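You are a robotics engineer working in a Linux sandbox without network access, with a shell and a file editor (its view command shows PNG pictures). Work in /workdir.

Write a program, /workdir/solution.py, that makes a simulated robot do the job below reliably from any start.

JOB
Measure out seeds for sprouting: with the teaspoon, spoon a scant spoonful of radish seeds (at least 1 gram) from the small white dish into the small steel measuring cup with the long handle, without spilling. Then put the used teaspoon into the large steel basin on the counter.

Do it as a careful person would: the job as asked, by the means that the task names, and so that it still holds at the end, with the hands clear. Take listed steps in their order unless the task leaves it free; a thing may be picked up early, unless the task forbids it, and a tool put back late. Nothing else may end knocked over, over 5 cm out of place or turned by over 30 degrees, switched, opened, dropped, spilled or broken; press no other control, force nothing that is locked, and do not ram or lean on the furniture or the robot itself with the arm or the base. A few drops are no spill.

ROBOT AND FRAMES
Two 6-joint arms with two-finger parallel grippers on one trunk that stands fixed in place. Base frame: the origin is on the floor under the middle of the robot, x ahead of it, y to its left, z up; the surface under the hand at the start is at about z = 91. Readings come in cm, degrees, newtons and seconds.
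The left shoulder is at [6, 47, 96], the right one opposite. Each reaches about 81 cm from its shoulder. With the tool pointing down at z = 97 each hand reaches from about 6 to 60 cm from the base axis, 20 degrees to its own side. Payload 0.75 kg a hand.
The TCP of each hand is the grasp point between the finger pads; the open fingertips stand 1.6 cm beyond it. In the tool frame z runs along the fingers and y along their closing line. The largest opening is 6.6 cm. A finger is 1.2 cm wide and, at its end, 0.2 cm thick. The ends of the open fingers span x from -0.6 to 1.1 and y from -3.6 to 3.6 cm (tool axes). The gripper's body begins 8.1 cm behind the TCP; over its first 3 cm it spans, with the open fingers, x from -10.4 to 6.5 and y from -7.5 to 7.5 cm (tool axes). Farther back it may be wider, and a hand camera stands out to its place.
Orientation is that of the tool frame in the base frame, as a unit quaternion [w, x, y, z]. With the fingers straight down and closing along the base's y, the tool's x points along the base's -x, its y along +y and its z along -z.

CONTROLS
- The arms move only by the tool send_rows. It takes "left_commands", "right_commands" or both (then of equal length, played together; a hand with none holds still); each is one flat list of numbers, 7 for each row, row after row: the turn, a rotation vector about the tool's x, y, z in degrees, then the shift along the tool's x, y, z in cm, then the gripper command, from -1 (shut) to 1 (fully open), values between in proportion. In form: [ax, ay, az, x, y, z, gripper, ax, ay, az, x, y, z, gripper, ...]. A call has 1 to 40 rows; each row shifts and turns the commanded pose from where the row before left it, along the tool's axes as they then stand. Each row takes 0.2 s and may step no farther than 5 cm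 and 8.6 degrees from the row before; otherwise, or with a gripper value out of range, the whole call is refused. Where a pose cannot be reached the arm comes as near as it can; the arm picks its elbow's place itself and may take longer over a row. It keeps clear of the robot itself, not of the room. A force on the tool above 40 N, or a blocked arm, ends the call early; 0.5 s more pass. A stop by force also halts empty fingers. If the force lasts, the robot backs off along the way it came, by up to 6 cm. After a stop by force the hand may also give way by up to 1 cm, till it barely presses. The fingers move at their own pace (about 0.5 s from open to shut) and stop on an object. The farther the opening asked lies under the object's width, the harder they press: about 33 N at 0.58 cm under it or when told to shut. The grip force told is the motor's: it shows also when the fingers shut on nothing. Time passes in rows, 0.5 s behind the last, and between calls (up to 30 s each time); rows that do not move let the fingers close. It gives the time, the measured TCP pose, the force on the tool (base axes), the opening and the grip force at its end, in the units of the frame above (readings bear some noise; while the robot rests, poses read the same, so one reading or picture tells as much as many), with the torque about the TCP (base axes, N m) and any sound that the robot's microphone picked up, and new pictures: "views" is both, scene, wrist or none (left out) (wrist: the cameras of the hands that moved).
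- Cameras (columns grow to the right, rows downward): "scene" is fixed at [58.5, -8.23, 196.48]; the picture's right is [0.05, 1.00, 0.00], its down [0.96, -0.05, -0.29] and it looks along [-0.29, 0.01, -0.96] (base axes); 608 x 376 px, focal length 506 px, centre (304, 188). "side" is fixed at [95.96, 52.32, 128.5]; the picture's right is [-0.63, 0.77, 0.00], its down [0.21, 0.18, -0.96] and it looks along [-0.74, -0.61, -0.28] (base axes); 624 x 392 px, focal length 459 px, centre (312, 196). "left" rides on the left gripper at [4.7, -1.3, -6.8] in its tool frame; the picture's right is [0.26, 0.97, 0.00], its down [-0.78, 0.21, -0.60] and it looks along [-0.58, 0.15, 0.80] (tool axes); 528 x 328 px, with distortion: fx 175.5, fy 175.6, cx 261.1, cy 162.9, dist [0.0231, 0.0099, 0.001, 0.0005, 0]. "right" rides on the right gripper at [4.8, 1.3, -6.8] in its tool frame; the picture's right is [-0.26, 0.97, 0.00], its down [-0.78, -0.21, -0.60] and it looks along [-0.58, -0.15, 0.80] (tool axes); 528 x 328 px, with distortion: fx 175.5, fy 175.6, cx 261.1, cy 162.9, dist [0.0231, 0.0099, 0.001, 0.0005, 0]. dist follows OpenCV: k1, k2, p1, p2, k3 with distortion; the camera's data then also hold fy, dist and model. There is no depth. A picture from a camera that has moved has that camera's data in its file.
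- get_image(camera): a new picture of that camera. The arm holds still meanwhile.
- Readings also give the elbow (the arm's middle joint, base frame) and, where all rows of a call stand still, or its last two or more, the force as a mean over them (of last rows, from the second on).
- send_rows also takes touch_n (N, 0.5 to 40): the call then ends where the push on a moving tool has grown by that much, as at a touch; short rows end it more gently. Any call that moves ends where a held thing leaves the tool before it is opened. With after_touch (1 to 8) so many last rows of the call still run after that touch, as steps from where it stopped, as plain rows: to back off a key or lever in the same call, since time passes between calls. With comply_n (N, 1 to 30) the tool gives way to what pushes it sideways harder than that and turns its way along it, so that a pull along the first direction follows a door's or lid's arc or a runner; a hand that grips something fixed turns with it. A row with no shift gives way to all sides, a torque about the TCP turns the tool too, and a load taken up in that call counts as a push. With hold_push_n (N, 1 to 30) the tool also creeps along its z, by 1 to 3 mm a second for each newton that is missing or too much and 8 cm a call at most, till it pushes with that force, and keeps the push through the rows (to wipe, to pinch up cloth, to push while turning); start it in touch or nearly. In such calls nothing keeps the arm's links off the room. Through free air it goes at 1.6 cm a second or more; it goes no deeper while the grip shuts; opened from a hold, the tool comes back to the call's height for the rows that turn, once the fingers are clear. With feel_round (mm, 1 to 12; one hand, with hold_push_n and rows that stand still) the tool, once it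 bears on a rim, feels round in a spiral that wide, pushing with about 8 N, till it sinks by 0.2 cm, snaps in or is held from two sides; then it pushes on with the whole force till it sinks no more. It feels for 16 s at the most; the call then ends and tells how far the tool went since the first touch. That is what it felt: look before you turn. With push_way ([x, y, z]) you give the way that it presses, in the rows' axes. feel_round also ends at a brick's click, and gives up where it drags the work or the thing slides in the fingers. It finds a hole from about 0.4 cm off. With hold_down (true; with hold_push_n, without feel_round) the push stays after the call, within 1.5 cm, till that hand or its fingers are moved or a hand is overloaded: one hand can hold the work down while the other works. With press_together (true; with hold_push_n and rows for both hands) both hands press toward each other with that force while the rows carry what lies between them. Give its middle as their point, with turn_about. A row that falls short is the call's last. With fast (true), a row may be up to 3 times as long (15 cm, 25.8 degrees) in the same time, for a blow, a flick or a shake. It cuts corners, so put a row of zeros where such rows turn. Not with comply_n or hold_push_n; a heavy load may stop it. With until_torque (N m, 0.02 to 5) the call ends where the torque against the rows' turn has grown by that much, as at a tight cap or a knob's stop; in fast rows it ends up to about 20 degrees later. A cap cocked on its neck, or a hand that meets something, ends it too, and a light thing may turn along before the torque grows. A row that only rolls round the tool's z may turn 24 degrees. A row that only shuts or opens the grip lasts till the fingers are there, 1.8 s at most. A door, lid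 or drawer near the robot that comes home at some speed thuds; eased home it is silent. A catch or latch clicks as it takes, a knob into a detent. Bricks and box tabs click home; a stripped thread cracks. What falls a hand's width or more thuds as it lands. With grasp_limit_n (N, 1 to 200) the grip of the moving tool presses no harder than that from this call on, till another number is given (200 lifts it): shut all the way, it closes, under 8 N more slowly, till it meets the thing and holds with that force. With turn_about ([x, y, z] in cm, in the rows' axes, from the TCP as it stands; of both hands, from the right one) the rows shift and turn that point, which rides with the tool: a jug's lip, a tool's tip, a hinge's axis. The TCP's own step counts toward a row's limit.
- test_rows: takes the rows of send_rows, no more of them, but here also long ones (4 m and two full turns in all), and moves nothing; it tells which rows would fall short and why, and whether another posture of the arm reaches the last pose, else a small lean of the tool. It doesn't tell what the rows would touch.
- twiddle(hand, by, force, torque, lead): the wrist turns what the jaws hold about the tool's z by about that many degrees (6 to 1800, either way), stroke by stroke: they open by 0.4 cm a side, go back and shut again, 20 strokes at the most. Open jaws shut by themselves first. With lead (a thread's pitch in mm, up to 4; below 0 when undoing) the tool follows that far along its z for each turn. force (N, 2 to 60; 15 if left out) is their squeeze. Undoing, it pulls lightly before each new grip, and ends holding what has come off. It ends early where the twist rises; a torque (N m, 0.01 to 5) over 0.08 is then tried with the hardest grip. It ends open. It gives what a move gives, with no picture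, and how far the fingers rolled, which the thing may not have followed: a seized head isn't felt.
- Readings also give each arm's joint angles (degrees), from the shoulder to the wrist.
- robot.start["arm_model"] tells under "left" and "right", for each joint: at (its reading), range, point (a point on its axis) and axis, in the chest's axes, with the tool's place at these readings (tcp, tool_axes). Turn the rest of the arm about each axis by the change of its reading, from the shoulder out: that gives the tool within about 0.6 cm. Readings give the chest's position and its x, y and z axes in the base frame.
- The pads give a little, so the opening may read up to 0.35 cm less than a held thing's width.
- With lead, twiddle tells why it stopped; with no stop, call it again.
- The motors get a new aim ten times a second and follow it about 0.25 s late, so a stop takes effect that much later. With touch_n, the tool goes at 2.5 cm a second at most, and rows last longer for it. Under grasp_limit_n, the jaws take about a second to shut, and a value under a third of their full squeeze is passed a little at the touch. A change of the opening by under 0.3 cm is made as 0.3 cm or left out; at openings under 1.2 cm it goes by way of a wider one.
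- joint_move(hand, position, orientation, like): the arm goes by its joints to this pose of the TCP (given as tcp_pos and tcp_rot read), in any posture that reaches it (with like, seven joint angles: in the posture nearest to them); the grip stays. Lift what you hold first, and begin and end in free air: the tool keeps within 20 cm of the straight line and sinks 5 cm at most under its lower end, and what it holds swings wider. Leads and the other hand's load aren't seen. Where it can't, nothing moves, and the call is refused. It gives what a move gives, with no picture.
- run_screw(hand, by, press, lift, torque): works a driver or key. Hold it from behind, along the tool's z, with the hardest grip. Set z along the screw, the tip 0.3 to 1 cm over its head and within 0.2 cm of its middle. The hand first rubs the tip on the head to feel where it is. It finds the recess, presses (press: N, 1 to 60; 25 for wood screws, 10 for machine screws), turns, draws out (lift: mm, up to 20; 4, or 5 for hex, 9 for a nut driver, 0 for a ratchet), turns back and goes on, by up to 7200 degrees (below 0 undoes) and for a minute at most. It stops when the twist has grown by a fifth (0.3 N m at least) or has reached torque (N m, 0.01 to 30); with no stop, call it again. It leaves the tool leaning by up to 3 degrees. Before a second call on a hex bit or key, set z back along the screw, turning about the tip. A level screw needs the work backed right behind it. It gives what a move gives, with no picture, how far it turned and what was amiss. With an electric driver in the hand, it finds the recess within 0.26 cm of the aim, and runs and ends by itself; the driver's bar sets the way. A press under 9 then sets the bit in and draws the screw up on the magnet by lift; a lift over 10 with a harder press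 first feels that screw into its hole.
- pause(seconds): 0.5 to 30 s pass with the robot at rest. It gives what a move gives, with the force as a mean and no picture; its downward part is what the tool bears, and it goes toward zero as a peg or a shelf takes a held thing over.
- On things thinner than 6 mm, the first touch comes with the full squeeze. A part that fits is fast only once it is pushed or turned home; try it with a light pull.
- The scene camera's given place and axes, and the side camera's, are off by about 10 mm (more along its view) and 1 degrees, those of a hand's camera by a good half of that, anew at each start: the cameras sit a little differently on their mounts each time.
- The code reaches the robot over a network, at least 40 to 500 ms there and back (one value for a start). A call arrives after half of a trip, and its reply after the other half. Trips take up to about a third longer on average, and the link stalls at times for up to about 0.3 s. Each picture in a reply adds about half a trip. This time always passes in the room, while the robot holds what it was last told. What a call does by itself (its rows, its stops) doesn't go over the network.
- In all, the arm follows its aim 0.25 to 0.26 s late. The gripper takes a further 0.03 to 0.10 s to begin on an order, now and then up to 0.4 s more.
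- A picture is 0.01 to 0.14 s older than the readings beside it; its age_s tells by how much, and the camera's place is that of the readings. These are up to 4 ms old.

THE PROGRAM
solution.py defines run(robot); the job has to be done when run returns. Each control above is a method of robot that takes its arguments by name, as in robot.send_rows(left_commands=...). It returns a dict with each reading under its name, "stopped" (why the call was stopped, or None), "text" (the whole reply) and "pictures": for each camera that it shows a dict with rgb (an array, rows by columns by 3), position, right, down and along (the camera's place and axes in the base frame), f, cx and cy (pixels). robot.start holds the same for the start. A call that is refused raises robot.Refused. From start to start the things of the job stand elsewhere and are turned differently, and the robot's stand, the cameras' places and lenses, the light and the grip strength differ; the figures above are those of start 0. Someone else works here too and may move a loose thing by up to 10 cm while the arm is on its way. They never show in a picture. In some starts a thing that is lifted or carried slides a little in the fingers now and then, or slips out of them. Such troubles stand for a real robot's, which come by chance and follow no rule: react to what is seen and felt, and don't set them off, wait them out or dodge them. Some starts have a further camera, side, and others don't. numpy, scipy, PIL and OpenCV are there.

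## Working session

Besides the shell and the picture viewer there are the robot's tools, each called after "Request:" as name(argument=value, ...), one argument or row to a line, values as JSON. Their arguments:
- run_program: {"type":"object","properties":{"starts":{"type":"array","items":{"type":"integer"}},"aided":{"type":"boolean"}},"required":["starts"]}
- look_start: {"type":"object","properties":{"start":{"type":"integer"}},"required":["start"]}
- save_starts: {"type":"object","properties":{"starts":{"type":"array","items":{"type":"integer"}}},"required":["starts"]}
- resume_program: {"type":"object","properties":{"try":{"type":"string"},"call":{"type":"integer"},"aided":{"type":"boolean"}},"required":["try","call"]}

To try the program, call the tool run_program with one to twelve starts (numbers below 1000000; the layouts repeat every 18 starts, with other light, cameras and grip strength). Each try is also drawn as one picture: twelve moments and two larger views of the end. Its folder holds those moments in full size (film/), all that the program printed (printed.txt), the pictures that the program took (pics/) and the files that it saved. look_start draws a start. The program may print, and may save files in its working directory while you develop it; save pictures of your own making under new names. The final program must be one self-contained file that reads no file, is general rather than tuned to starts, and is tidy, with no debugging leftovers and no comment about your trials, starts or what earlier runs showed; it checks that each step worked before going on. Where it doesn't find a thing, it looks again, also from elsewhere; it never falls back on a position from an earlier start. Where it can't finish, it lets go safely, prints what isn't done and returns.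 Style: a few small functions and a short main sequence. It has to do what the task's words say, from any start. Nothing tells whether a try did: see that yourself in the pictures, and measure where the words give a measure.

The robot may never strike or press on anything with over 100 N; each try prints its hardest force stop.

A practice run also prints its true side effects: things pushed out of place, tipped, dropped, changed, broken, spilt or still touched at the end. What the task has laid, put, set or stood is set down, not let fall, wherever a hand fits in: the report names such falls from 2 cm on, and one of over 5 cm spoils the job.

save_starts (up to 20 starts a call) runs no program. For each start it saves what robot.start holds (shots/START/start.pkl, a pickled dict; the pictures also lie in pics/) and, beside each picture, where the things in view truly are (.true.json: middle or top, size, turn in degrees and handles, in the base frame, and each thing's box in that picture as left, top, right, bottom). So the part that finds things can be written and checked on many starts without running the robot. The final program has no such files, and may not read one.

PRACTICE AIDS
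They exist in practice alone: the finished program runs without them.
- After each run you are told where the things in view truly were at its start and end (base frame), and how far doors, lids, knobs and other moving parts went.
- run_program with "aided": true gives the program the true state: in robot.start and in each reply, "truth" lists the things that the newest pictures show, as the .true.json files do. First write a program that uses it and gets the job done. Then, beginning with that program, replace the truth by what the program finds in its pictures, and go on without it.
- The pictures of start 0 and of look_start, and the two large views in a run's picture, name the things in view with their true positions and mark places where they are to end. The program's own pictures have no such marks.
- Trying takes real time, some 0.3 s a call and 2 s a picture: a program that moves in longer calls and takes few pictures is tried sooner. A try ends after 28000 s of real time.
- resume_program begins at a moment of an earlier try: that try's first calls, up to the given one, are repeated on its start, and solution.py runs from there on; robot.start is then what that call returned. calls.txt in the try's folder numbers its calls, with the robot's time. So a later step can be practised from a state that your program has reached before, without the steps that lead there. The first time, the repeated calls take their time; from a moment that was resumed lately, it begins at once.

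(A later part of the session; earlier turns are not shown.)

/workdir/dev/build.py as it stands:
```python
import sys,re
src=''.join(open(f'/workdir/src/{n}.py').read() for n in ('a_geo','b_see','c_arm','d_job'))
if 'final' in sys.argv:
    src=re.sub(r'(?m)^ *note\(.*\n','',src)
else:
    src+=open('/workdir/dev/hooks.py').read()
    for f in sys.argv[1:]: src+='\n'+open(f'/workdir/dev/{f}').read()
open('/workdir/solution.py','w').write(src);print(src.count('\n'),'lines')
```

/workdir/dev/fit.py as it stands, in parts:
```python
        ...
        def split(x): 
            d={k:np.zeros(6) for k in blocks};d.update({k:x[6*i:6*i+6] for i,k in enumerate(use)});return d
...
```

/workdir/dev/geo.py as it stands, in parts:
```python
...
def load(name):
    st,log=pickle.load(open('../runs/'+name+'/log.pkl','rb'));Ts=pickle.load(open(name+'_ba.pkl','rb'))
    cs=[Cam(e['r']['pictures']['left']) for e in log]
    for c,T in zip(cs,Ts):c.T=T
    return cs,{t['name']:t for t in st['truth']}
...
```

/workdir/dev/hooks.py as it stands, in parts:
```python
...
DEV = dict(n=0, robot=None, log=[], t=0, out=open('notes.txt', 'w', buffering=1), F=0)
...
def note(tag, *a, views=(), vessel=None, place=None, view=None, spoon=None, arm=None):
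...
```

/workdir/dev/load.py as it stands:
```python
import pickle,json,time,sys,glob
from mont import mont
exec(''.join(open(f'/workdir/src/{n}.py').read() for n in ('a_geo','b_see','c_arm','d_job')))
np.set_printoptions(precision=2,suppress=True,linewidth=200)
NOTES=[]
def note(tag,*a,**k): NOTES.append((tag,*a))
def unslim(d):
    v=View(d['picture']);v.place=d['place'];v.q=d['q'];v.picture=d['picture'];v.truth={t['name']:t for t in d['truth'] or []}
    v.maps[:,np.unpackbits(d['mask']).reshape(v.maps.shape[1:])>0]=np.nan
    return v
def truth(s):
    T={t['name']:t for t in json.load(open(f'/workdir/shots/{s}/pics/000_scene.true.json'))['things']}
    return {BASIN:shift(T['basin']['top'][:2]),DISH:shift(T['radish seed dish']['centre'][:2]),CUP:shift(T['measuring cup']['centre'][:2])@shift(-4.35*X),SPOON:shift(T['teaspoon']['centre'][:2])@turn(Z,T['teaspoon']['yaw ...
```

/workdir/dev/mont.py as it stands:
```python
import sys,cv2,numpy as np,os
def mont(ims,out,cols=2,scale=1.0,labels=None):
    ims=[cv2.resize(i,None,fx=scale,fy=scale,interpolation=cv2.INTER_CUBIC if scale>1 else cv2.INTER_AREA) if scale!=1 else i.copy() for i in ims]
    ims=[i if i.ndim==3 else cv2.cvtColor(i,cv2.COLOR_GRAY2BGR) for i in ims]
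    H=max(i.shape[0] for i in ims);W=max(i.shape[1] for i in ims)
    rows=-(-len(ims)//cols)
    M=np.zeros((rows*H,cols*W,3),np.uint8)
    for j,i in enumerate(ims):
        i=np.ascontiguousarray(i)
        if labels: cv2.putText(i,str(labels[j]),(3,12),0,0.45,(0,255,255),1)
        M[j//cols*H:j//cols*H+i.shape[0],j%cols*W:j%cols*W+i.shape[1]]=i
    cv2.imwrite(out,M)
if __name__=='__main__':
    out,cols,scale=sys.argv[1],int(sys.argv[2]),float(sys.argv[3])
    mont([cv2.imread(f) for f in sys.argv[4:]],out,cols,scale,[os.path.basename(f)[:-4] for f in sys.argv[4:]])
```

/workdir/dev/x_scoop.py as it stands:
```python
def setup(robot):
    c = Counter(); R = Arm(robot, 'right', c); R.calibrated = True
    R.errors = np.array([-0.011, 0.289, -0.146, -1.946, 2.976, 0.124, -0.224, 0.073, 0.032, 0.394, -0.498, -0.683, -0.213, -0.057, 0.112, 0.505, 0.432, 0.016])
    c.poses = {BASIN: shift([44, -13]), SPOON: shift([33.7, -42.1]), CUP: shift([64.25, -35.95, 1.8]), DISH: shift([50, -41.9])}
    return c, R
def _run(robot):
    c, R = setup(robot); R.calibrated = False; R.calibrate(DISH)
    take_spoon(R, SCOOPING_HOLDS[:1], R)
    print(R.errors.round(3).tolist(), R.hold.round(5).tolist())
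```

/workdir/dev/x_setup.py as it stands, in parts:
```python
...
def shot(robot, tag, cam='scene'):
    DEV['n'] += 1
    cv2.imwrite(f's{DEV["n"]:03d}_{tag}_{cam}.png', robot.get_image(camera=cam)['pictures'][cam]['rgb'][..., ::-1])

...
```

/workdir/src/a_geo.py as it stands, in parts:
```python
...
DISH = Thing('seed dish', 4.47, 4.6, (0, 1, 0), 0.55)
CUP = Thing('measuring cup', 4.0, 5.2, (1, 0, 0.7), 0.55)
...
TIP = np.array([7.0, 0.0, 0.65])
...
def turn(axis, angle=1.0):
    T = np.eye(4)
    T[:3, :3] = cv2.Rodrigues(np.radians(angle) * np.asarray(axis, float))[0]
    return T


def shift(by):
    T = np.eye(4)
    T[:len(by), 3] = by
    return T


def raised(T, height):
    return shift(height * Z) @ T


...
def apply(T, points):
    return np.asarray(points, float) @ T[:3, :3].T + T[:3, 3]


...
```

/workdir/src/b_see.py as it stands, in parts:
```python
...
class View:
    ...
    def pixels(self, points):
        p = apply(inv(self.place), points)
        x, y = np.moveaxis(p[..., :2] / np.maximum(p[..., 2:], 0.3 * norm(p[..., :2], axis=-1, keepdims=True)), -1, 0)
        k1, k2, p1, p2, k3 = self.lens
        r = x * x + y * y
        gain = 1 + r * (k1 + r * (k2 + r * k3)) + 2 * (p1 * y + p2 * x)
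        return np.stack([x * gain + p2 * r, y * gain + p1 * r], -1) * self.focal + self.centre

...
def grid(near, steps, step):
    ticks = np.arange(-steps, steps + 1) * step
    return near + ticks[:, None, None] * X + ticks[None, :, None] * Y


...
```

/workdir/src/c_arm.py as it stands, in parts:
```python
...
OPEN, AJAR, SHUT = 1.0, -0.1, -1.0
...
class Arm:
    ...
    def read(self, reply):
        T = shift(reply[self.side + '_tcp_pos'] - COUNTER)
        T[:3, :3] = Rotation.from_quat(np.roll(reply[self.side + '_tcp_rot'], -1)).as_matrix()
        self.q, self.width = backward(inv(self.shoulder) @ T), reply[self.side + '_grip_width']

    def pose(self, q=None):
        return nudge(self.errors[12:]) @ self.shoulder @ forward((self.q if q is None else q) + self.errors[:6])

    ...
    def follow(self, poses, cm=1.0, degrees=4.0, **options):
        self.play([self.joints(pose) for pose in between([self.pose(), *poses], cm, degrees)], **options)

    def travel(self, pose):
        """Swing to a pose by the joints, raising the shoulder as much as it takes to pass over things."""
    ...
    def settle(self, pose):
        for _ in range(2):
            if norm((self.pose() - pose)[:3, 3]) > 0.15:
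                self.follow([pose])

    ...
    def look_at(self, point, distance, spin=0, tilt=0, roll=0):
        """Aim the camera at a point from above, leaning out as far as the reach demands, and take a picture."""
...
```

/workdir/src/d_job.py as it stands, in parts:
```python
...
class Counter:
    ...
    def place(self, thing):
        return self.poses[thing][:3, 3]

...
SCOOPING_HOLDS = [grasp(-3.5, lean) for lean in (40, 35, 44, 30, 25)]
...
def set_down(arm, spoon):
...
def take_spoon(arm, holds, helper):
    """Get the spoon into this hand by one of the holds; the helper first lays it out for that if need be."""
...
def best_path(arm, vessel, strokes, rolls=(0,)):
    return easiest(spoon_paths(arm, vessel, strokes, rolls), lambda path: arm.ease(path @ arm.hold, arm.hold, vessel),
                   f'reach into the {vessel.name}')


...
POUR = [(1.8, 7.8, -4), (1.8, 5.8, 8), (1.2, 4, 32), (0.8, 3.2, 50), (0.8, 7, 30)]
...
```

View /workdir/pics/m.png

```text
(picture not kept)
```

```bash
cd /workdir && cat > dev/x_s2.py <<'EOF'
def ready(robot):
    c, R = setup(robot); R.grip = SHUT
    R.errors = np.array([0.179, 0.375, -0.128, -2.113, 3.057, 1.225, 0.316, 0.257, 0.227, 0.366, -0.073, -1.222, -0.111, 0.212, 0.221, 0.77, 0.367, 0.236])
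    R.hold = np.array([[-0.77282, 0.0, 0.63462, -4.52767], [0.0, 1.0, 0.0, 0.0], [-0.63462, 0.0, -0.77282, 2.08993], [0.0, 0.0, 0.0, 1.0]])
    return c, R
def P(c, vessel, yaw, stroke):
    return [shift(c.place(vessel)) @ turn(Z, yaw) @ shift([s[0], s[3] if len(s) > 3 else 0, s[1]]) @ turn(Y, s[2]) @ turn(X, s[4] if len(s) > 4 else 0) @ shift(-TIP) for s in stroke]
def tip(R, tag):
    T = {t['name']: t for t in R.robot.get_image(camera='right')['truth']}; t = T['teaspoon']; S = R.pose() @ inv(R.hold)
    print(tag, 'true tip z', round(t['foot_top_z'][0] - 91 + .65 * np.cos(np.radians(t['tilt'])), 2), 'tilt', t['tilt'], 'est tip', apply(S, TIP) - R.counter.place(DISH), round(np.degrees(np.arccos(S[2, 2])), 1), T.get('radish seed dish', {}).get('centre'), file=DEV['out'])
def scoop(R, yaw, stroke, look=True, cm=0.4):
    c = R.counter
    path = P(c, DISH, yaw, stroke) @ R.hold
    R.travel(path[0]); R.settle(path[0])
    for p, s in zip(path[1:], stroke[1:]):
        R.follow([p], cm=cm, degrees=5 * cm)
        if s[1] < 2: tip(R, 's')
    shot(R.robot, 'load', 'right')
    pour = P(c, CUP, 11, POUR) @ R.hold
    R.follow([raised(path[-1], 2), pour[0]], cm=0.7, degrees=3); R.follow(pour[1:], cm=0.5, degrees=3)
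    R.follow([raised(R.pose(), 3)])
def weigh(R, lay=True):
    c = R.counter
    if lay:
        R.follow([raised(R.pose(), 3)]); set_down(R, shift([33, -42])); R.grip = OPEN
    p = c.place(CUP)
    vs = [R.look_at(p + 5.2 * Z, d, spin=s) for d, s in ((12.5, 140), (12.5, -140))]
    note('weigh', views=vs, vessel=CUP, place=p)
EOF
cat > dev/x_s3.py <<'EOF'
def _run(robot):
    c, R = ready(robot)
    S = [(-1, 6.5, 39), (-1, 1.0, 52), (0, 0.95, 44), (1, 0.7, 37.5), (2, 0.55, 33), (3.1, 0.4, 29), (3.2, 1.5, 22), (3.3, 3, 11), (3.2, 4.5, 0), (3.0, 6, -4), (2.5, 7.8, -4)]
    scoop(R, 7, S); weigh(R)
EOF
python3 dev/build.py x_setup.py x_scoop.py x_s2.py x_s3.py
```

```text
824 lines
```

Request:
resume_program(
  try="020_start1",
  call=188,
  aided=true,
)

```text
start 1: the program ran to its end; ended at 429 s after 36 calls; force stops 0; side effects: radish dish was pushed out of place; measuring cup was pushed out of place; picture: runs/022_start1/film.png
truly, at the start (base frame, cm): teaspoon middle [26.5, 8.9, 91.7], turned -79.0 degrees; radish seed dish middle [45.4, 9.6, 93.3], turned 13.0 degrees; measuring cup middle [52.2, 33.0, 93.6], turned 0.0 degrees; basin top [44.0, -13.0, 91.4], turned -90.0 degrees; kitchen scale tare button middle [56.8, -42.1, 92.9], slid to -0.0 (shut 0.0, open 0.2); steel basin middle [44.0, -13.0, 95.4], turned -90.0 degrees; kitchen scale middle [65.0, -36.0, 91.9], turned -86.0 degrees
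truly, at the end (base frame, cm): radish seed dish middle [50.0, -41.9, 93.3], turned -2.0 degrees; measuring cup middle [68.0, -36.2, 95.4], turned -2.0 degrees; basin top [44.0, -13.0, 91.4], turned -90.0 degrees; kitchen scale middle [65.0, -36.0, 91.9], turned -86.0 degrees; lentil dish middle [83.0, -27.0, 93.3], turned -90.0 degrees; steel basin middle [44.0, -13.0, 95.4], turned -90.0 degrees; water jug middle [97.0, -40.0, 101.5], turned -70.0 degrees; mesh lid middle [70.0, 5.0, 91.9], turned -90.0 degrees; rag middle [66.8, 38.2, 91.5], its own corners [[52.5, 45.9, 91.1], [62.4, 24.5, 91.1], [77.5, 28.9, 92.4], [58.6, 43.1, 91.4]], 61% lying open
truly, parts that move: kitchen scale tare button slides from 0 (shut) to 2 (open) mm: -0 at the start, -0 to -0 on the way, -0 at the end; seed cupboard drawer slides from 0 (shut) to 475 (open) mm: 0 at the start, 0 to 0 on the way, 0 at the end; dial turns from 0 (shut) to 355 (open) degrees: 0 at the start, 0 to 0 on the way, 0 at the end; soap dispenser pump slides from 0 (shut) to 13 (open) mm: -0 at the start, -0 to -0 on the way, -0 at the end
```

```bash
cd /workdir && cat runs/022_start1/notes.txt; cat > dev/v_w.py <<'EOF'
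from load import *
ims=[];lab=[]
for r in sys.argv[1:]:
  for f in sorted(glob.glob(f'../runs/{r}/log.pkl')):
    for e in pickle.load(open(f,'rb')):
        if e['tag']=='weigh':
          for d in e['views']:
            v=unslim(d);uv=v.pixels(grid(e['place']+0.3*Z,164,0.025)).astype('f4')
            o=cv2.remap(v.picture['rgb'][...,::-1],uv[...,0],uv[...,1],cv2.INTER_CUBIC).astype('f4')
            m=np.percentile(o[80:250,80:250],70);ims.append(np.hstack([v.picture['rgb'][:,60:470,::-1],np.clip(o*130/m,0,255).astype('u1')[:328]]));lab.append(f"{f.split('/')[2]} {m:.0f}")
mont(ims,'../pics/m.png',2,1,lab)
EOF
cd dev && python3 v_w.py '022*'
```

```text
s true tip z 1.11 tilt 51 est tip [-0.83 -0.07  1.1 ] 51.7 [50.0, -41.9, 93.3]
s true tip z 0.77 tilt 44 est tip [-0.2   0.13  0.73] 44.6 [50.0, -41.9, 93.3]
s true tip z 0.82 tilt 37 est tip [1.   0.17 0.82] 37.3 [50.0, -41.9, 93.3]
s true tip z 0.65 tilt 33 est tip [1.87 0.19 0.6 ] 33.0 [50.0, -41.9, 93.3]
s true tip z 0.67 tilt 28 est tip [3.16 0.29 0.56] 28.7 [50.0, -41.9, 93.3]
s true tip z 1.5 tilt 22 est tip [3.09 0.49 1.37] 22.1 [50.0, -41.9, 93.3]
2 407.1 touch [ 0.47  0.04 -0.04] F30
3 408.6 touch [ 0.34  0.1  -0.04] F7
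4 408.6 down 0.8 [ 0.34  0.1  -0.04] TRUE [33.5, -41.9, 91.7] 2.0 1 EST [ 33.34 -41.86  91.65] 1 1 F0
5 428.8 weigh F31
```

View /workdir/pics/m.png

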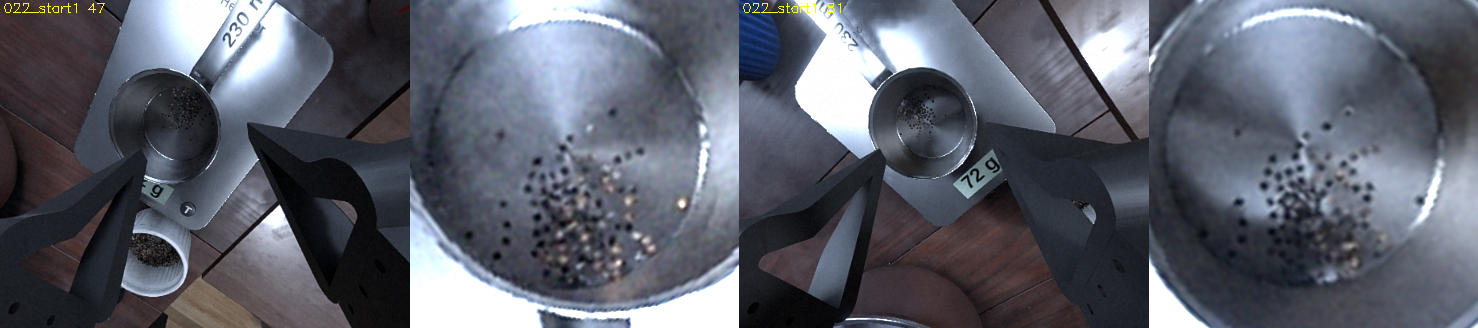

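```bash
cd /workdir && cat > dev/x_s3.py <<'EOF'
POUR = [(0.5, 7.8, -4), (0.5, 6.2, 8), (0, 4.5, 32), (0, 3.6, 50), (0, 7, 30)]
def _run(robot):
    c, R = ready(robot)
    S = [(1.5, 6.5, 25), (1.5, 1.3, 33), (2, 0.6, 33), (3.1, 0.4, 29), (3.2, 1.5, 22), (3.3, 3, 11), (3.2, 4.5, 0), (3.0, 6, -4), (2.5, 7.8, -4)]
    scoop(R, 7, S); weigh(R)
EOF
python3 dev/build.py x_setup.py x_scoop.py x_s2.py x_s3.py
```

```text
825 lines
```

Request:
resume_program(
  try="020_start1",
  call=188,
  aided=true,
)

```text
start 1: the program ran to its end; ended at 425 s after 33 calls; force stops 0; side effects: radish dish was pushed out of place; measuring cup was pushed out of place; picture: runs/023_start1/film.png
truly, at the start (base frame, cm): teaspoon middle [26.5, 8.9, 91.7], turned -79.0 degrees; radish seed dish middle [45.4, 9.6, 93.3], turned 13.0 degrees; measuring cup middle [52.2, 33.0, 93.6], turned 0.0 degrees; basin top [44.0, -13.0, 91.4], turned -90.0 degrees; kitchen scale tare button middle [56.8, -42.1, 92.9], slid to -0.0 (shut 0.0, open 0.2); steel basin middle [44.0, -13.0, 95.4], turned -90.0 degrees; kitchen scale middle [65.0, -36.0, 91.9], turned -86.0 degrees
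truly, at the end (base frame, cm): radish seed dish middle [50.0, -41.9, 93.3], turned -2.0 degrees; measuring cup middle [67.2, -36.1, 95.4], turned 0.0 degrees; basin top [44.0, -13.0, 91.4], turned -90.0 degrees; kitchen scale middle [65.0, -36.0, 91.9], turned -86.0 degrees; kitchen scale tare button middle [56.8, -42.1, 92.9], slid to -0.0 (shut 0.0, open 0.2); lentil dish middle [83.0, -27.0, 93.3], turned -90.0 degrees; steel basin middle [44.0, -13.0, 95.4], turned -90.0 degrees; water jug middle [97.0, -40.0, 101.5], turned -70.0 degrees; mesh lid middle [70.0, 5.0, 91.9], turned -90.0 degrees; rag middle [66.8, 38.2, 91.5], its own corners [[52.5, 45.9, 91.1], [62.4, 24.5, 91.1], [77.5, 28.9, 92.4], [58.6, 43.1, 91.4]], 61% lying open
truly, parts that move: kitchen scale tare button slides from 0 (shut) to 2 (open) mm: -0 at the start, -0 to -0 on the way, -0 at the end; seed cupboard drawer slides from 0 (shut) to 475 (open) mm: 0 at the start, 0 to 0 on the way, 0 at the end; dial turns from 0 (shut) to 355 (open) degrees: 0 at the start, 0 to 0 on the way, 0 at the end; soap dispenser pump slides from 0 (shut) to 13 (open) mm: -0 at the start, -0 to -0 on the way, -0 at the end
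```

```bash
cd /workdir && cat > dev/x_s3.py <<'EOF'
POUR = [(0.5, 7.8, -4), (0.5, 6.2, 8), (0, 4.5, 32), (0, 3.6, 50), (0, 7, 30)]
def _run(robot):
    c, R = ready(robot)
    S = [(-1, 6.5, 39), (-1, 1.15, 52), (0, 1.25, 44), (1, 0.95, 37.5), (2, 1.0, 33), (3.1, 0.85, 29), (3.2, 1.7, 22), (3.3, 3, 11), (3.2, 4.5, 0), (3.0, 6, -4), (2.5, 7.8, -4)]
    scoop(R, 7, S); weigh(R)
EOF
python3 dev/build.py x_setup.py x_scoop.py x_s2.py x_s3.py
```

```text
825 lines
```

Request:
resume_program(
  try="020_start1",
  call=188,
  aided=true,
)

```text
start 1: the program ran to its end; ended at 428 s after 36 calls; force stops 0; side effects: radish dish was pushed out of place; measuring cup was pushed out of place; picture: runs/024_start1/film.png
truly, at the start (base frame, cm): teaspoon middle [26.5, 8.9, 91.7], turned -79.0 degrees; radish seed dish middle [45.4, 9.6, 93.3], turned 13.0 degrees; measuring cup middle [52.2, 33.0, 93.6], turned 0.0 degrees; basin top [44.0, -13.0, 91.4], turned -90.0 degrees; kitchen scale tare button middle [56.8, -42.1, 92.9], slid to -0.0 (shut 0.0, open 0.2); steel basin middle [44.0, -13.0, 95.4], turned -90.0 degrees; kitchen scale middle [65.0, -36.0, 91.9], turned -86.0 degrees
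truly, at the end (base frame, cm): radish seed dish middle [50.0, -41.9, 93.3], turned -2.0 degrees; measuring cup middle [67.3, -36.2, 95.4], turned -1.0 degrees; basin top [44.0, -13.0, 91.4], turned -90.0 degrees; kitchen scale middle [65.0, -36.0, 91.9], turned -86.0 degrees; lentil dish middle [83.0, -27.0, 93.3], turned -90.0 degrees; steel basin middle [44.0, -13.0, 95.4], turned -90.0 degrees; water jug middle [97.0, -40.0, 101.5], turned -70.0 degrees; mesh lid middle [70.0, 5.0, 91.9], turned -90.0 degrees; rag middle [66.8, 38.2, 91.5], its own corners [[52.5, 45.9, 91.1], [62.4, 24.5, 91.1], [77.5, 28.9, 92.4], [58.6, 43.1, 91.4]], 61% lying open
truly, parts that move: kitchen scale tare button slides from 0 (shut) to 2 (open) mm: -0 at the start, -0 to -0 on the way, -0 at the end; seed cupboard drawer slides from 0 (shut) to 475 (open) mm: 0 at the start, 0 to 0 on the way, 0 at the end; dial turns from 0 (shut) to 355 (open) degrees: 0 at the start, 0 to 0 on the way, 0 at the end; soap dispenser pump slides from 0 (shut) to 13 (open) mm: -0 at the start, -0 to -0 on the way, -0 at the end
```

```bash
cd /workdir && grep -h '^s' runs/023_start1/notes.txt runs/024_start1/notes.txt; cd dev && python3 v_w.py '023*' '024*'
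```

```text
s true tip z 1.45 tilt 33 est tip [1.46 0.24 1.31] 33.0 [50.0, -41.9, 93.3]
s true tip z 0.75 tilt 33 est tip [1.94 0.29 0.61] 33.1 [50.0, -41.9, 93.3]
s true tip z 0.67 tilt 28 est tip [2.94 0.41 0.47] 29.2 [50.0, -41.9, 93.3]
s true tip z 1.71 tilt 21 est tip [3.29 0.28 1.43] 21.9 [50.0, -41.9, 93.3]
s true tip z 1.21 tilt 51 est tip [-0.82 -0.12  1.21] 51.7 [50.0, -41.9, 93.3]
s true tip z 1.17 tilt 44 est tip [-0.14  0.22  1.14] 44.2 [50.0, -41.9, 93.3]
s true tip z 1.02 tilt 37 est tip [0.96 0.13 0.93] 37.6 [50.0, -41.9, 93.3]
s true tip z 1.15 tilt 32 est tip [1.91 0.16 1.07] 32.9 [50.0, -41.9, 93.3]
s true tip z 1.07 tilt 29 est tip [3.12 0.28 0.94] 29.0 [50.0, -41.9, 93.3]
s true tip z 1.81 tilt 21 est tip [3.16 0.47 1.7 ] 21.9 [50.0, -41.9, 93.3]
```

View /workdir/pics/m.png

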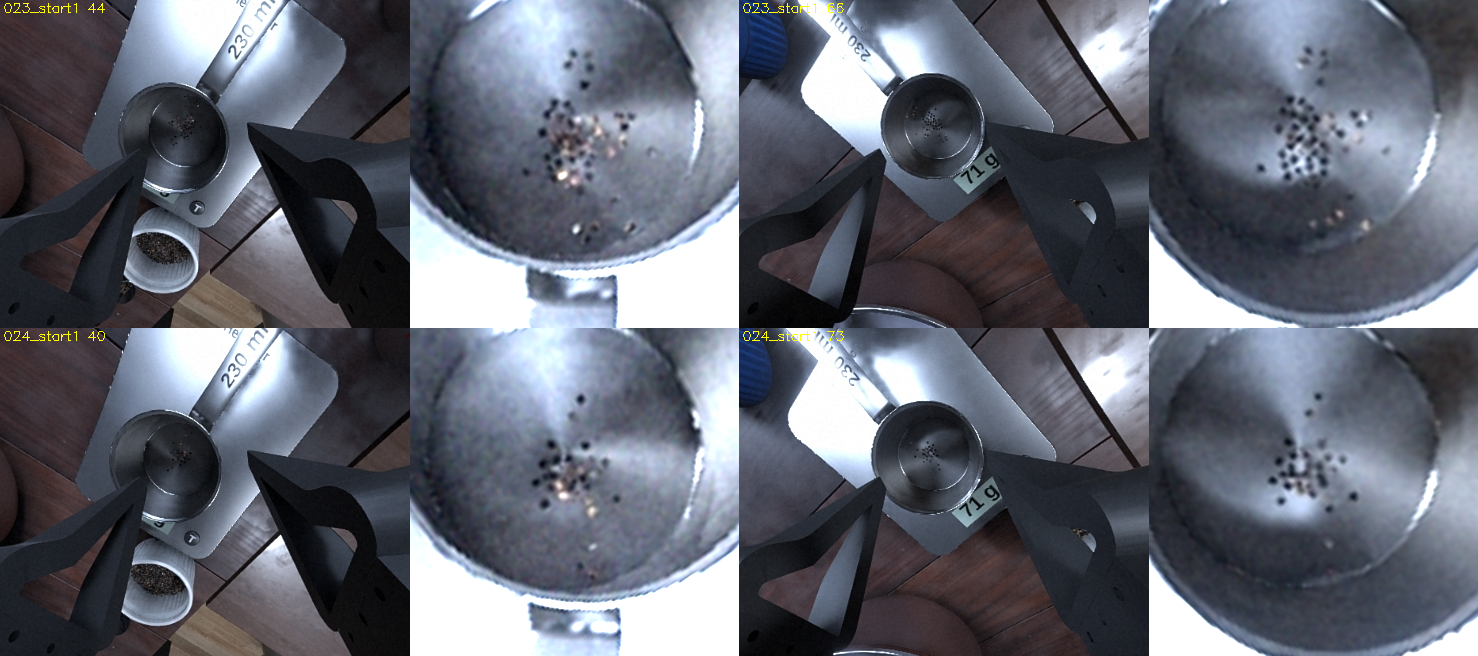

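```bash
cd /workdir && cat > dev/x_s3.py <<'EOF'
POUR = [(0.5, 7.8, -4), (0.5, 6.2, 8), (0, 4.5, 32), (0, 3.6, 50), (0, 7, 30)]
def cupat(R, tag):
    T = {t['name']: t for t in R.robot.get_image(camera='side' if 'side' in R.robot.start['pictures'] else 'right')['truth']}; S = R.pose() @ inv(R.hold)
    T.update({t['name']: t for t in R.robot.get_image(camera='right')['truth']})
    print(tag, T.get('measuring cup', {}).get('centre'), T.get('teaspoon', {}).get('foot_top_z'), T.get('teaspoon', {}).get('tilt'), apply(S, TIP) - R.counter.place(CUP), file=DEV['out'])
def _run(robot):
    c, R = ready(robot)
    S = [(-2, 6.5, 48), (-2, 1.0, 62), (-1, 0.9, 52), (0, 0.9, 44), (1, 0.6, 37.5), (2, 0.5, 32), (3.2, 0.4, 27.5), (3.3, 1.5, 20), (3.3, 3, 10), (3.2, 4.5, 0), (3.0, 6, -4), (2.5, 7.8, -4)]
    path = P(c, DISH, 7, S) @ R.hold
    cupat(R, 'start')
    R.travel(path[0]); R.settle(path[0])
    R.follow(path[1:], cm=0.4, degrees=2); cupat(R, 'risen')
    pour = P(c, CUP, 11, POUR) @ R.hold
    R.follow([raised(path[-1], 2), pour[0]], cm=0.7, degrees=3); cupat(R, 'over')
    for p in pour[1:]: R.follow([p], cm=0.5, degrees=3); cupat(R, 'p')
    R.follow([raised(R.pose(), 3)]); cupat(R, 'up')
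    weigh(R)
EOF
python3 dev/build.py x_setup.py x_scoop.py x_s2.py x_s3.py
```

```text
837 lines
```

Request:
resume_program(
  try="020_start1",
  call=188,
  aided=true,
)

```text
start 1: the program ran to its end; ended at 388 s after 19 calls; force stops 0; side effects: radish dish was pushed out of place; measuring cup was pushed out of place; teaspoon is still touched; picture: runs/025_start1/film.png
truly, at the start (base frame, cm): teaspoon middle [26.5, 8.9, 91.7], turned -79.0 degrees; radish seed dish middle [45.4, 9.6, 93.3], turned 13.0 degrees; measuring cup middle [52.2, 33.0, 93.6], turned 0.0 degrees; basin top [44.0, -13.0, 91.4], turned -90.0 degrees; kitchen scale tare button middle [56.8, -42.1, 92.9], slid to -0.0 (shut 0.0, open 0.2); steel basin middle [44.0, -13.0, 95.4], turned -90.0 degrees; kitchen scale middle [65.0, -36.0, 91.9], turned -86.0 degrees
truly, at the end (base frame, cm): teaspoon middle [58.4, -36.7, 99.4], turned 13.0 degrees; radish seed dish middle [50.0, -41.9, 93.3], turned -2.0 degrees; measuring cup middle [67.7, -36.1, 95.4], turned -2.0 degrees; basin top [44.0, -13.0, 91.4], turned -90.0 degrees; kitchen scale tare button middle [56.8, -42.1, 92.9], slid to -0.0 (shut 0.0, open 0.2); kitchen scale middle [65.0, -36.0, 91.9], turned -86.0 degrees; steel basin middle [44.0, -13.0, 95.4], turned -90.0 degrees; lentil dish middle [83.0, -27.0, 93.3], turned -90.0 degrees; water jug middle [97.0, -40.0, 101.5], turned -70.0 degrees; rag middle [66.8, 38.2, 91.5], its own corners [[52.5, 45.9, 91.1], [62.4, 24.5, 91.1], [77.5, 28.9, 92.4], [58.6, 43.1, 91.4]], 61% lying open
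truly, parts that move: kitchen scale tare button slides from 0 (shut) to 2 (open) mm: -0 at the start, -0 to -0 on the way, -0 at the end; seed cupboard drawer slides from 0 (shut) to 475 (open) mm: 0 at the start, 0 to 0 on the way, 0 at the end; dial turns from 0 (shut) to 355 (open) degrees: 0 at the start, 0 to 0 on the way, 0 at the end
low
    self.play([self.joints(pose) for pose in between([self.pose(), *poses], cm, degrees)], **options)
    ~~~~~~~~~^^^^^^^^^^^^^^^^^^^^^^^^^^^^^^^^^^^^^^^^^^^^^^^^^^^^^^^^^^^^^^^^^^^^^^^^^^^^^^^^^^^^^^^^
  File "solution.py", line 364, in play
    raise Trouble(f'the {self.side} arm was stopped: {reply["stopped"] or "out of reach"}')
<run_path>.Trouble: the right arm was stopped: out of reach
```

```bash
cd /workdir && cat runs/025_start1/notes.txt; cd dev && python3 v_w.py '025*'
```

```text
start [68.6, -36.1, 95.4] [94.5, 95.9] 0 [-23.89  -6.16   2.27]
risen [68.6, -36.1, 95.4] [97.4, 100.2] 6 [-12.04  -5.71   6.2 ]
over [68.6, -36.1, 95.4] [98.9, 101.3] 5 [0.38 0.16 7.28]
p [68.6, -36.1, 95.4] [98.8, 101.9] 7 [0.59 0.2  6.25]
p [68.6, -36.1, 95.4] [97.0, 105.5] 31 [ 0.2  -0.18  4.44]
TEXT 388.3 []
Traceback (most recent call last):
  File "solution.py", line 738, in run
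    try: _run(_Spy(robot))
         ~~~~^^^^^^^^^^^^^
  File "solution.py", line 835, in _run
    for p in pour[1:]: R.follow([p], cm=0.5, degrees=3); cupat(R, 'p')
                       ~~~~~~~~^^^^^^^^^^^^^^^^^^^^^^^^
  File "solution.py", line 367, in follow
    self.play([self.joints(pose) for pose in between([self.pose(), *poses], cm, degrees)], **options)
    ~~~~~~~~~^^^^^^^^^^^^^^^^^^^^^^^^^^^^^^^^^^^^^^^^^^^^^^^^^^^^^^^^^^^^^^^^^^^^^^^^^^^^^^^^^^^^^^^^
  File "solution.py", line 364, in play
    raise Trouble(f'the {self.side} arm was stopped: {reply["stopped"] or "out of reach"}')
<run_path>.Trouble: the right arm was stopped: out of reachTraceback (most recent call last):
  File "/workdir/dev/v_w.py", line 11, in <module>
    mont(ims,'../pics/m.png',2,1,lab)
    ~~~~^^^^^^^^^^^^^^^^^^^^^^^^^^^^^
  File "/workdir/dev/mont.py", line 5, in mont
    H=max(i.shape[0] for i in ims);W=max(i.shape[1] for i in ims)
ValueError: max() iterable argument is empty
```

View /workdir/pics/m.png

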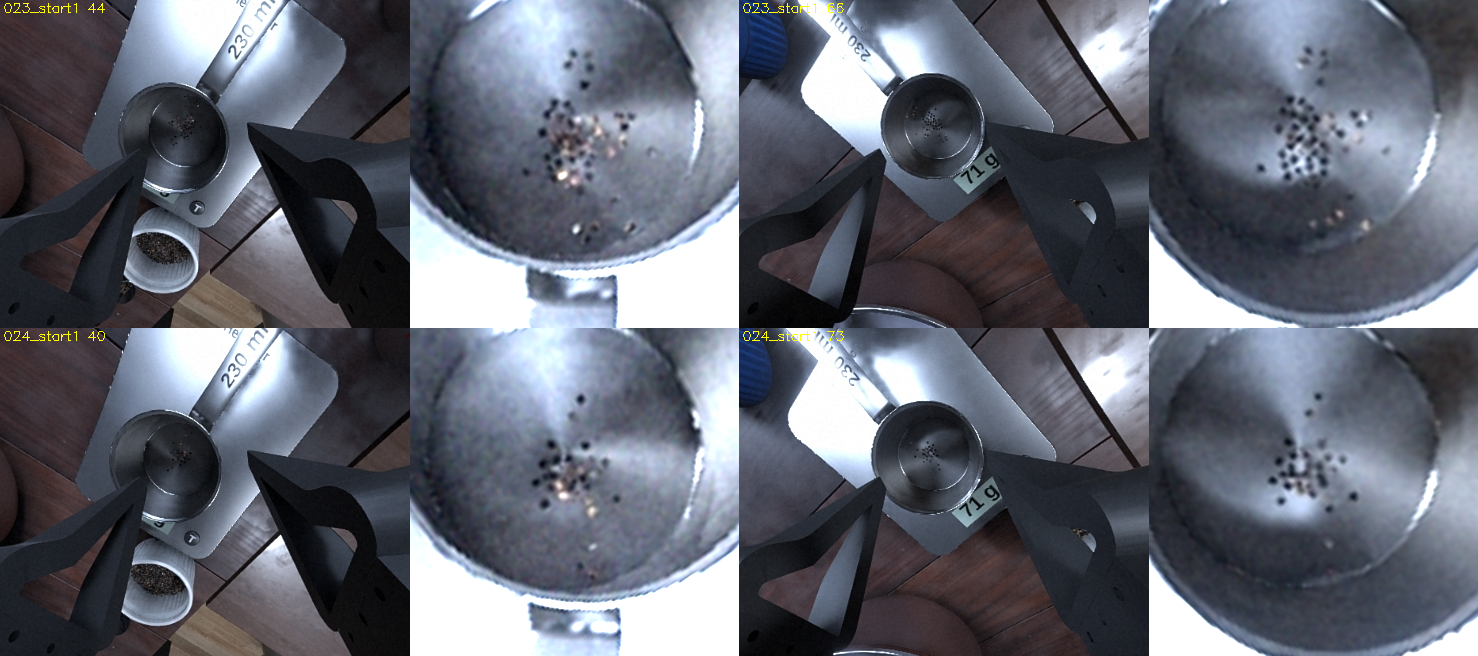

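```bash
cd /workdir && python3 - <<'EOF'
s=open('dev/x_s2.py').read()
s=s.replace("pour = P(c, CUP, 11, POUR) @ R.hold","pour = best_path(R, CUP, [[(0.5, 7.8, -4), (0.5, 6.2, 8), (0, 4.5, 32), (0, 3.6, 48), (0, 7, 30)]], (0, 15, -15)) @ R.hold")
s=s.replace("""    for p, s in zip(path[1:], stroke[1:]):
        R.follow([p], cm=cm, degrees=5 * cm)
        if s[1] < 2: tip(R, 's')
""","""    if look:
        for p, s in zip(path[1:], stroke[1:]):
            R.follow([p], cm=cm, degrees=5 * cm)
            if s[1] < 2: tip(R, 's')
    else: R.follow(path[1:], cm=cm, degrees=5 * cm)
    tip(R, 'end')
""")
open('dev/x_s2.py','w').write(s)
EOF
cat > dev/x_s3.py <<'EOF'
def _run(robot):
    c, R = ready(robot)
    S = [(-2, 6.5, 48), (-2, 1.0, 62), (-1, 0.9, 52), (0, 0.9, 44), (1, 0.6, 37.5), (2, 0.5, 32), (3.2, 0.4, 27.5), (3.3, 1.5, 20), (3.3, 3, 10), (3.2, 4.5, 0), (3.0, 6, -4), (2.5, 7.8, -4)]
    scoop(R, 7, S); weigh(R)
EOF
python3 dev/build.py x_setup.py x_scoop.py x_s2.py x_s3.py
```

```text
827 lines
```

Request:
resume_program(
  try="020_start1",
  call=188,
  aided=true,
)

```text
start 1: the program ran to its end; ended at 412 s after 33 calls; force stops 0; side effects: radish dish was pushed out of place; measuring cup was pushed out of place; teaspoon is still touched; picture: runs/026_start1/film.png
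truly, at the start (base frame, cm): teaspoon middle [26.5, 8.9, 91.7], turned -79.0 degrees; radish seed dish middle [45.4, 9.6, 93.3], turned 13.0 degrees; measuring cup middle [52.2, 33.0, 93.6], turned 0.0 degrees; basin top [44.0, -13.0, 91.4], turned -90.0 degrees; kitchen scale tare button middle [56.8, -42.1, 92.9], slid to -0.0 (shut 0.0, open 0.2); steel basin middle [44.0, -13.0, 95.4], turned -90.0 degrees; kitchen scale middle [65.0, -36.0, 91.9], turned -86.0 degrees
truly, at the end (base frame, cm): teaspoon middle [33.2, -42.2, 91.7], turned 1.0 degrees; radish seed dish middle [50.0, -41.9, 93.3], turned -2.0 degrees; measuring cup middle [68.6, -36.1, 95.4], turned -2.0 degrees; basin top [44.0, -13.0, 91.4], turned -90.0 degrees; seed cupboard drawer middle [47.8, -26.4, 78.0], slid to 0.0 (shut 0.0, open 47.5); steel basin middle [44.0, -13.0, 95.4], turned -90.0 degrees; kitchen scale middle [65.0, -36.0, 91.9], turned -86.0 degrees; rag middle [66.8, 38.2, 91.5], its own corners [[52.5, 45.9, 91.1], [62.4, 24.5, 91.1], [77.5, 28.9, 92.4], [58.6, 43.1, 91.4]], 61% lying open
truly, parts that move: kitchen scale tare button slides from 0 (shut) to 2 (open) mm: -0 at the start, -0 to -0 on the way, -0 at the end; seed cupboard drawer slides from 0 (shut) to 475 (open) mm: 0 at the start, 0 to 0 on the way, 0 at the end; dial turns from 0 (shut) to 355 (open) degrees: 0 at the start, 0 to 0 on the way, 0 at the end
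solution.py:717: RuntimeWarning: invalid value encountered in arccos
  if t and S is not None: a += ['TRUE', t['centre'], t['yaw'], t.get('tilt'), 'EST', apply(S, [0, 0, .7]) + COUNTER, round(bearing(S[:, 0])), round(np.degrees(np.arccos(S[2, 2])))]
S is not None: a += ['TRUE', t['centre'], t['yaw'], t.get('tilt'), 'EST', apply(S, [0, 0, .7]) + COUNTER, round(bearing(S[:, 0])), round(np.degrees(np.arccos(S[2, 2])))]
                                                                                                                                                ~~~~~^^^^^^^^^^^^^^^^^^^^^^^^^^^^^^^^
ValueError: cannot convert float NaN to integer
```

```bash
cd /workdir && cat > dev/x_s3.py <<'EOF'
def _run(robot):
    c, R = ready(robot)
    S = [(-1, 6.5, 39), (-1, 0.6, 53), (0, 0.5, 45), (1, 0.3, 39), (2, 0.1, 34.5), (3.1, -0.1, 31), (3.2, 1.2, 23), (3.3, 3, 11), (3.2, 4.5, 0), (3.0, 6, -4), (2.5, 7.8, -4)]
    scoop(R, 7, S, look=False); weigh(R)
EOF
python3 dev/build.py x_setup.py x_scoop.py x_s2.py x_s3.py
```

```text
827 lines
```

Request:
resume_program(
  try="020_start1",
  call=188,
  aided=true,
)

```text
start 1: the program ran to its end; ended at 424 s after 24 calls; force stops 0; side effects: radish dish was pushed out of place; measuring cup was pushed out of place; picture: runs/027_start1/film.png
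truly, at the start (base frame, cm): teaspoon middle [26.5, 8.9, 91.7], turned -79.0 degrees; radish seed dish middle [45.4, 9.6, 93.3], turned 13.0 degrees; measuring cup middle [52.2, 33.0, 93.6], turned 0.0 degrees; basin top [44.0, -13.0, 91.4], turned -90.0 degrees; kitchen scale tare button middle [56.8, -42.1, 92.9], slid to -0.0 (shut 0.0, open 0.2); steel basin middle [44.0, -13.0, 95.4], turned -90.0 degrees; kitchen scale middle [65.0, -36.0, 91.9], turned -86.0 degrees
truly, at the end (base frame, cm): radish seed dish middle [50.0, -41.9, 93.3], turned -2.0 degrees; measuring cup middle [68.6, -36.1, 95.4], turned -2.0 degrees; basin top [44.0, -13.0, 91.4], turned -90.0 degrees; kitchen scale middle [65.0, -36.0, 91.9], turned -86.0 degrees; lentil dish middle [83.0, -27.0, 93.3], turned -90.0 degrees; steel basin middle [44.0, -13.0, 95.4], turned -90.0 degrees; water jug middle [97.0, -40.0, 101.5], turned -70.0 degrees; mesh lid middle [70.0, 5.0, 91.9], turned -90.0 degrees; rag middle [66.8, 38.2, 91.5], its own corners [[52.5, 45.9, 91.1], [62.4, 24.5, 91.1], [77.5, 28.9, 92.4], [58.6, 43.1, 91.4]], 61% lying open
truly, parts that move: kitchen scale tare button slides from 0 (shut) to 2 (open) mm: -0 at the start, -0 to -0 on the way, -0 at the end; seed cupboard drawer slides from 0 (shut) to 475 (open) mm: 0 at the start, 0 to 0 on the way, 0 at the end; dial turns from 0 (shut) to 355 (open) degrees: 0 at the start, 0 to 0 on the way, 0 at the end; soap dispenser pump slides from 0 (shut) to 13 (open) mm: -0 at the start, -0 to -0 on the way, -0 at the end
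```

```bash
cd /workdir && cat runs/026_start1/notes.txt runs/027_start1/notes.txt; cd dev && python3 v_w.py '026*' '027*'
```

```text
s true tip z 1.32 tilt 61 est tip [-1.92 -0.16  1.29] 61.7 [50.0, -41.9, 93.3]
s true tip z 0.7 tilt 52 est tip [-1.22 -0.06  0.68] 52.5 [50.0, -41.9, 93.3]
s true tip z 0.98 tilt 43 est tip [-0.04 -0.06  0.96] 44.0 [50.0, -41.9, 93.3]
s true tip z 0.72 tilt 37 est tip [1.   0.08 0.62] 37.2 [50.0, -41.9, 93.3]
s true tip z 0.66 tilt 31 est tip [1.9  0.22 0.51] 32.2 [50.0, -41.9, 93.3]
s true tip z 0.68 tilt 27 est tip [3.13 0.43 0.49] 27.4 [50.0, -41.9, 93.3]
s true tip z 1.61 tilt 20 est tip [3.16 0.52 1.42] 20.2 [50.0, -41.9, 93.3]
end true tip z 7.05 tilt 5 est tip [2.44 0.08 7.87] 4.0 [50.0, -41.9, 93.3]
2 410.8 touch [-0.01 -0.02 -0.01] F28
3 412.1 touch [-0.01 -0.08  0.01] F5
Traceback (most recent call last):
  File "solution.py", line 738, in run
    try: _run(_Spy(robot))
         ~~~~^^^^^^^^^^^^^
  File "solution.py", line 827, in _run
    scoop(R, 7, S); weigh(R)
                    ~~~~~^^^
  File "solution.py", line 819, in weigh
    R.follow([raised(R.pose(), 3)]); set_down(R, shift([33, -42])); R.grip = OPEN
                                     ~~~~~~~~^^^^^^^^^^^^^^^^^^^^^
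  File "solution.py", line 559, in set_down
    note('down', arm.width, (arm.pose() - spoon @ arm.hold)[:3, 3], arm=arm)
    ~~~~^^^^^^^^^^^^^^^^^^^^^^^^^^^^^^^^^^^^^^^^^^^^^^^^^^^^^^^^^^^^^^^^^^^^
  File "solution.py", line 717, in note
    if t and S is not None: a += ['TRUE', t['centre'], t['yaw'], t.get('tilt'), 'EST', apply(S, [0, 0, .7]) + COUNTER, round(bearing(S[:, 0])), round(np.degrees(np.arccos(S[2, 2])))]
                                                                                                                                                ~~~~~^^^^^^^^^^^^^^^^^^^^^^^^^^^^^^^^
ValueError: cannot convert float NaN to integer
end true tip z 7.25 tilt 6 est tip [2.45 0.47 8.29] 4.6 [50.0, -41.9, 93.3]
2 403.0 touch [ 0.03 -0.06 -0.04] F26
3 404.4 touch [ 0.01 -0.07 -0.05] F3
4 404.4 down 0.8 [ 0.01 -0.07 -0.05] TRUE [33.2, -42.1, 91.7] 1.0 0 EST [ 33.01 -42.07  91.64] 0 0 F0
5 424.2 weigh F30
```

View /workdir/pics/m.png

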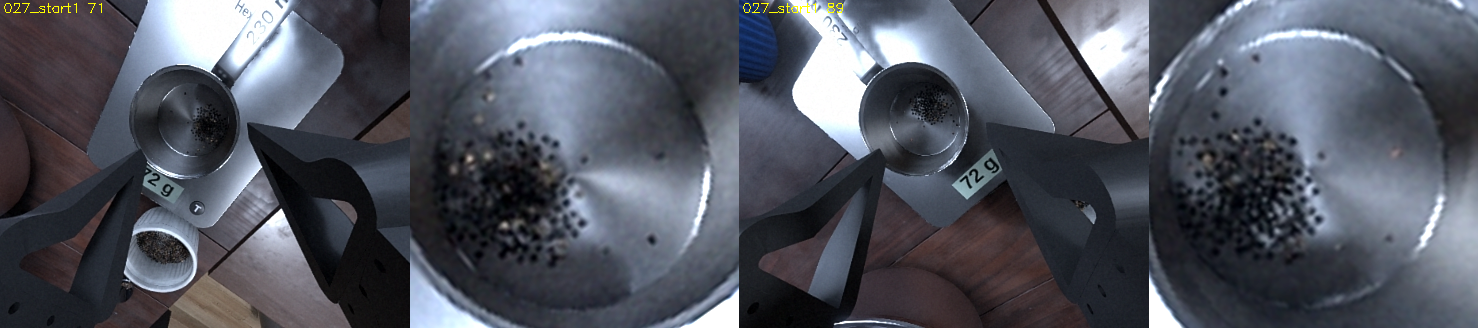

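```bash
cd /workdir && sed -i 's/np.arccos(S\[2, 2\])/np.arccos(min(1, S[2, 2]))/' dev/hooks.py dev/x_s2.py && cat > dev/x_s3.py <<'EOF'
S = [(-1, 6.5, 39), (-1, 0.6, 53), (0, 0.5, 45), (1, 0.3, 39), (2, 0.1, 34.5), (3.1, -0.1, 31), (3.2, 1.2, 23), (3.3, 3, 11), (3.2, 4.5, 0), (3.0, 6, -4), (2.5, 7.8, -4)]
def _run(robot):
    c, R = ready(robot)
    scoop(R, 7, np.array(S) + [0.3, -0.45, 0], look=False); weigh(R)
    for yaw in (60, -45):
        take_spoon(R, SCOOPING_HOLDS[:1], R)
        scoop(R, yaw, np.array(S), look=False); weigh(R)
EOF
python3 dev/build.py x_setup.py x_scoop.py x_s2.py x_s3.py
```

```text
830 lines
```

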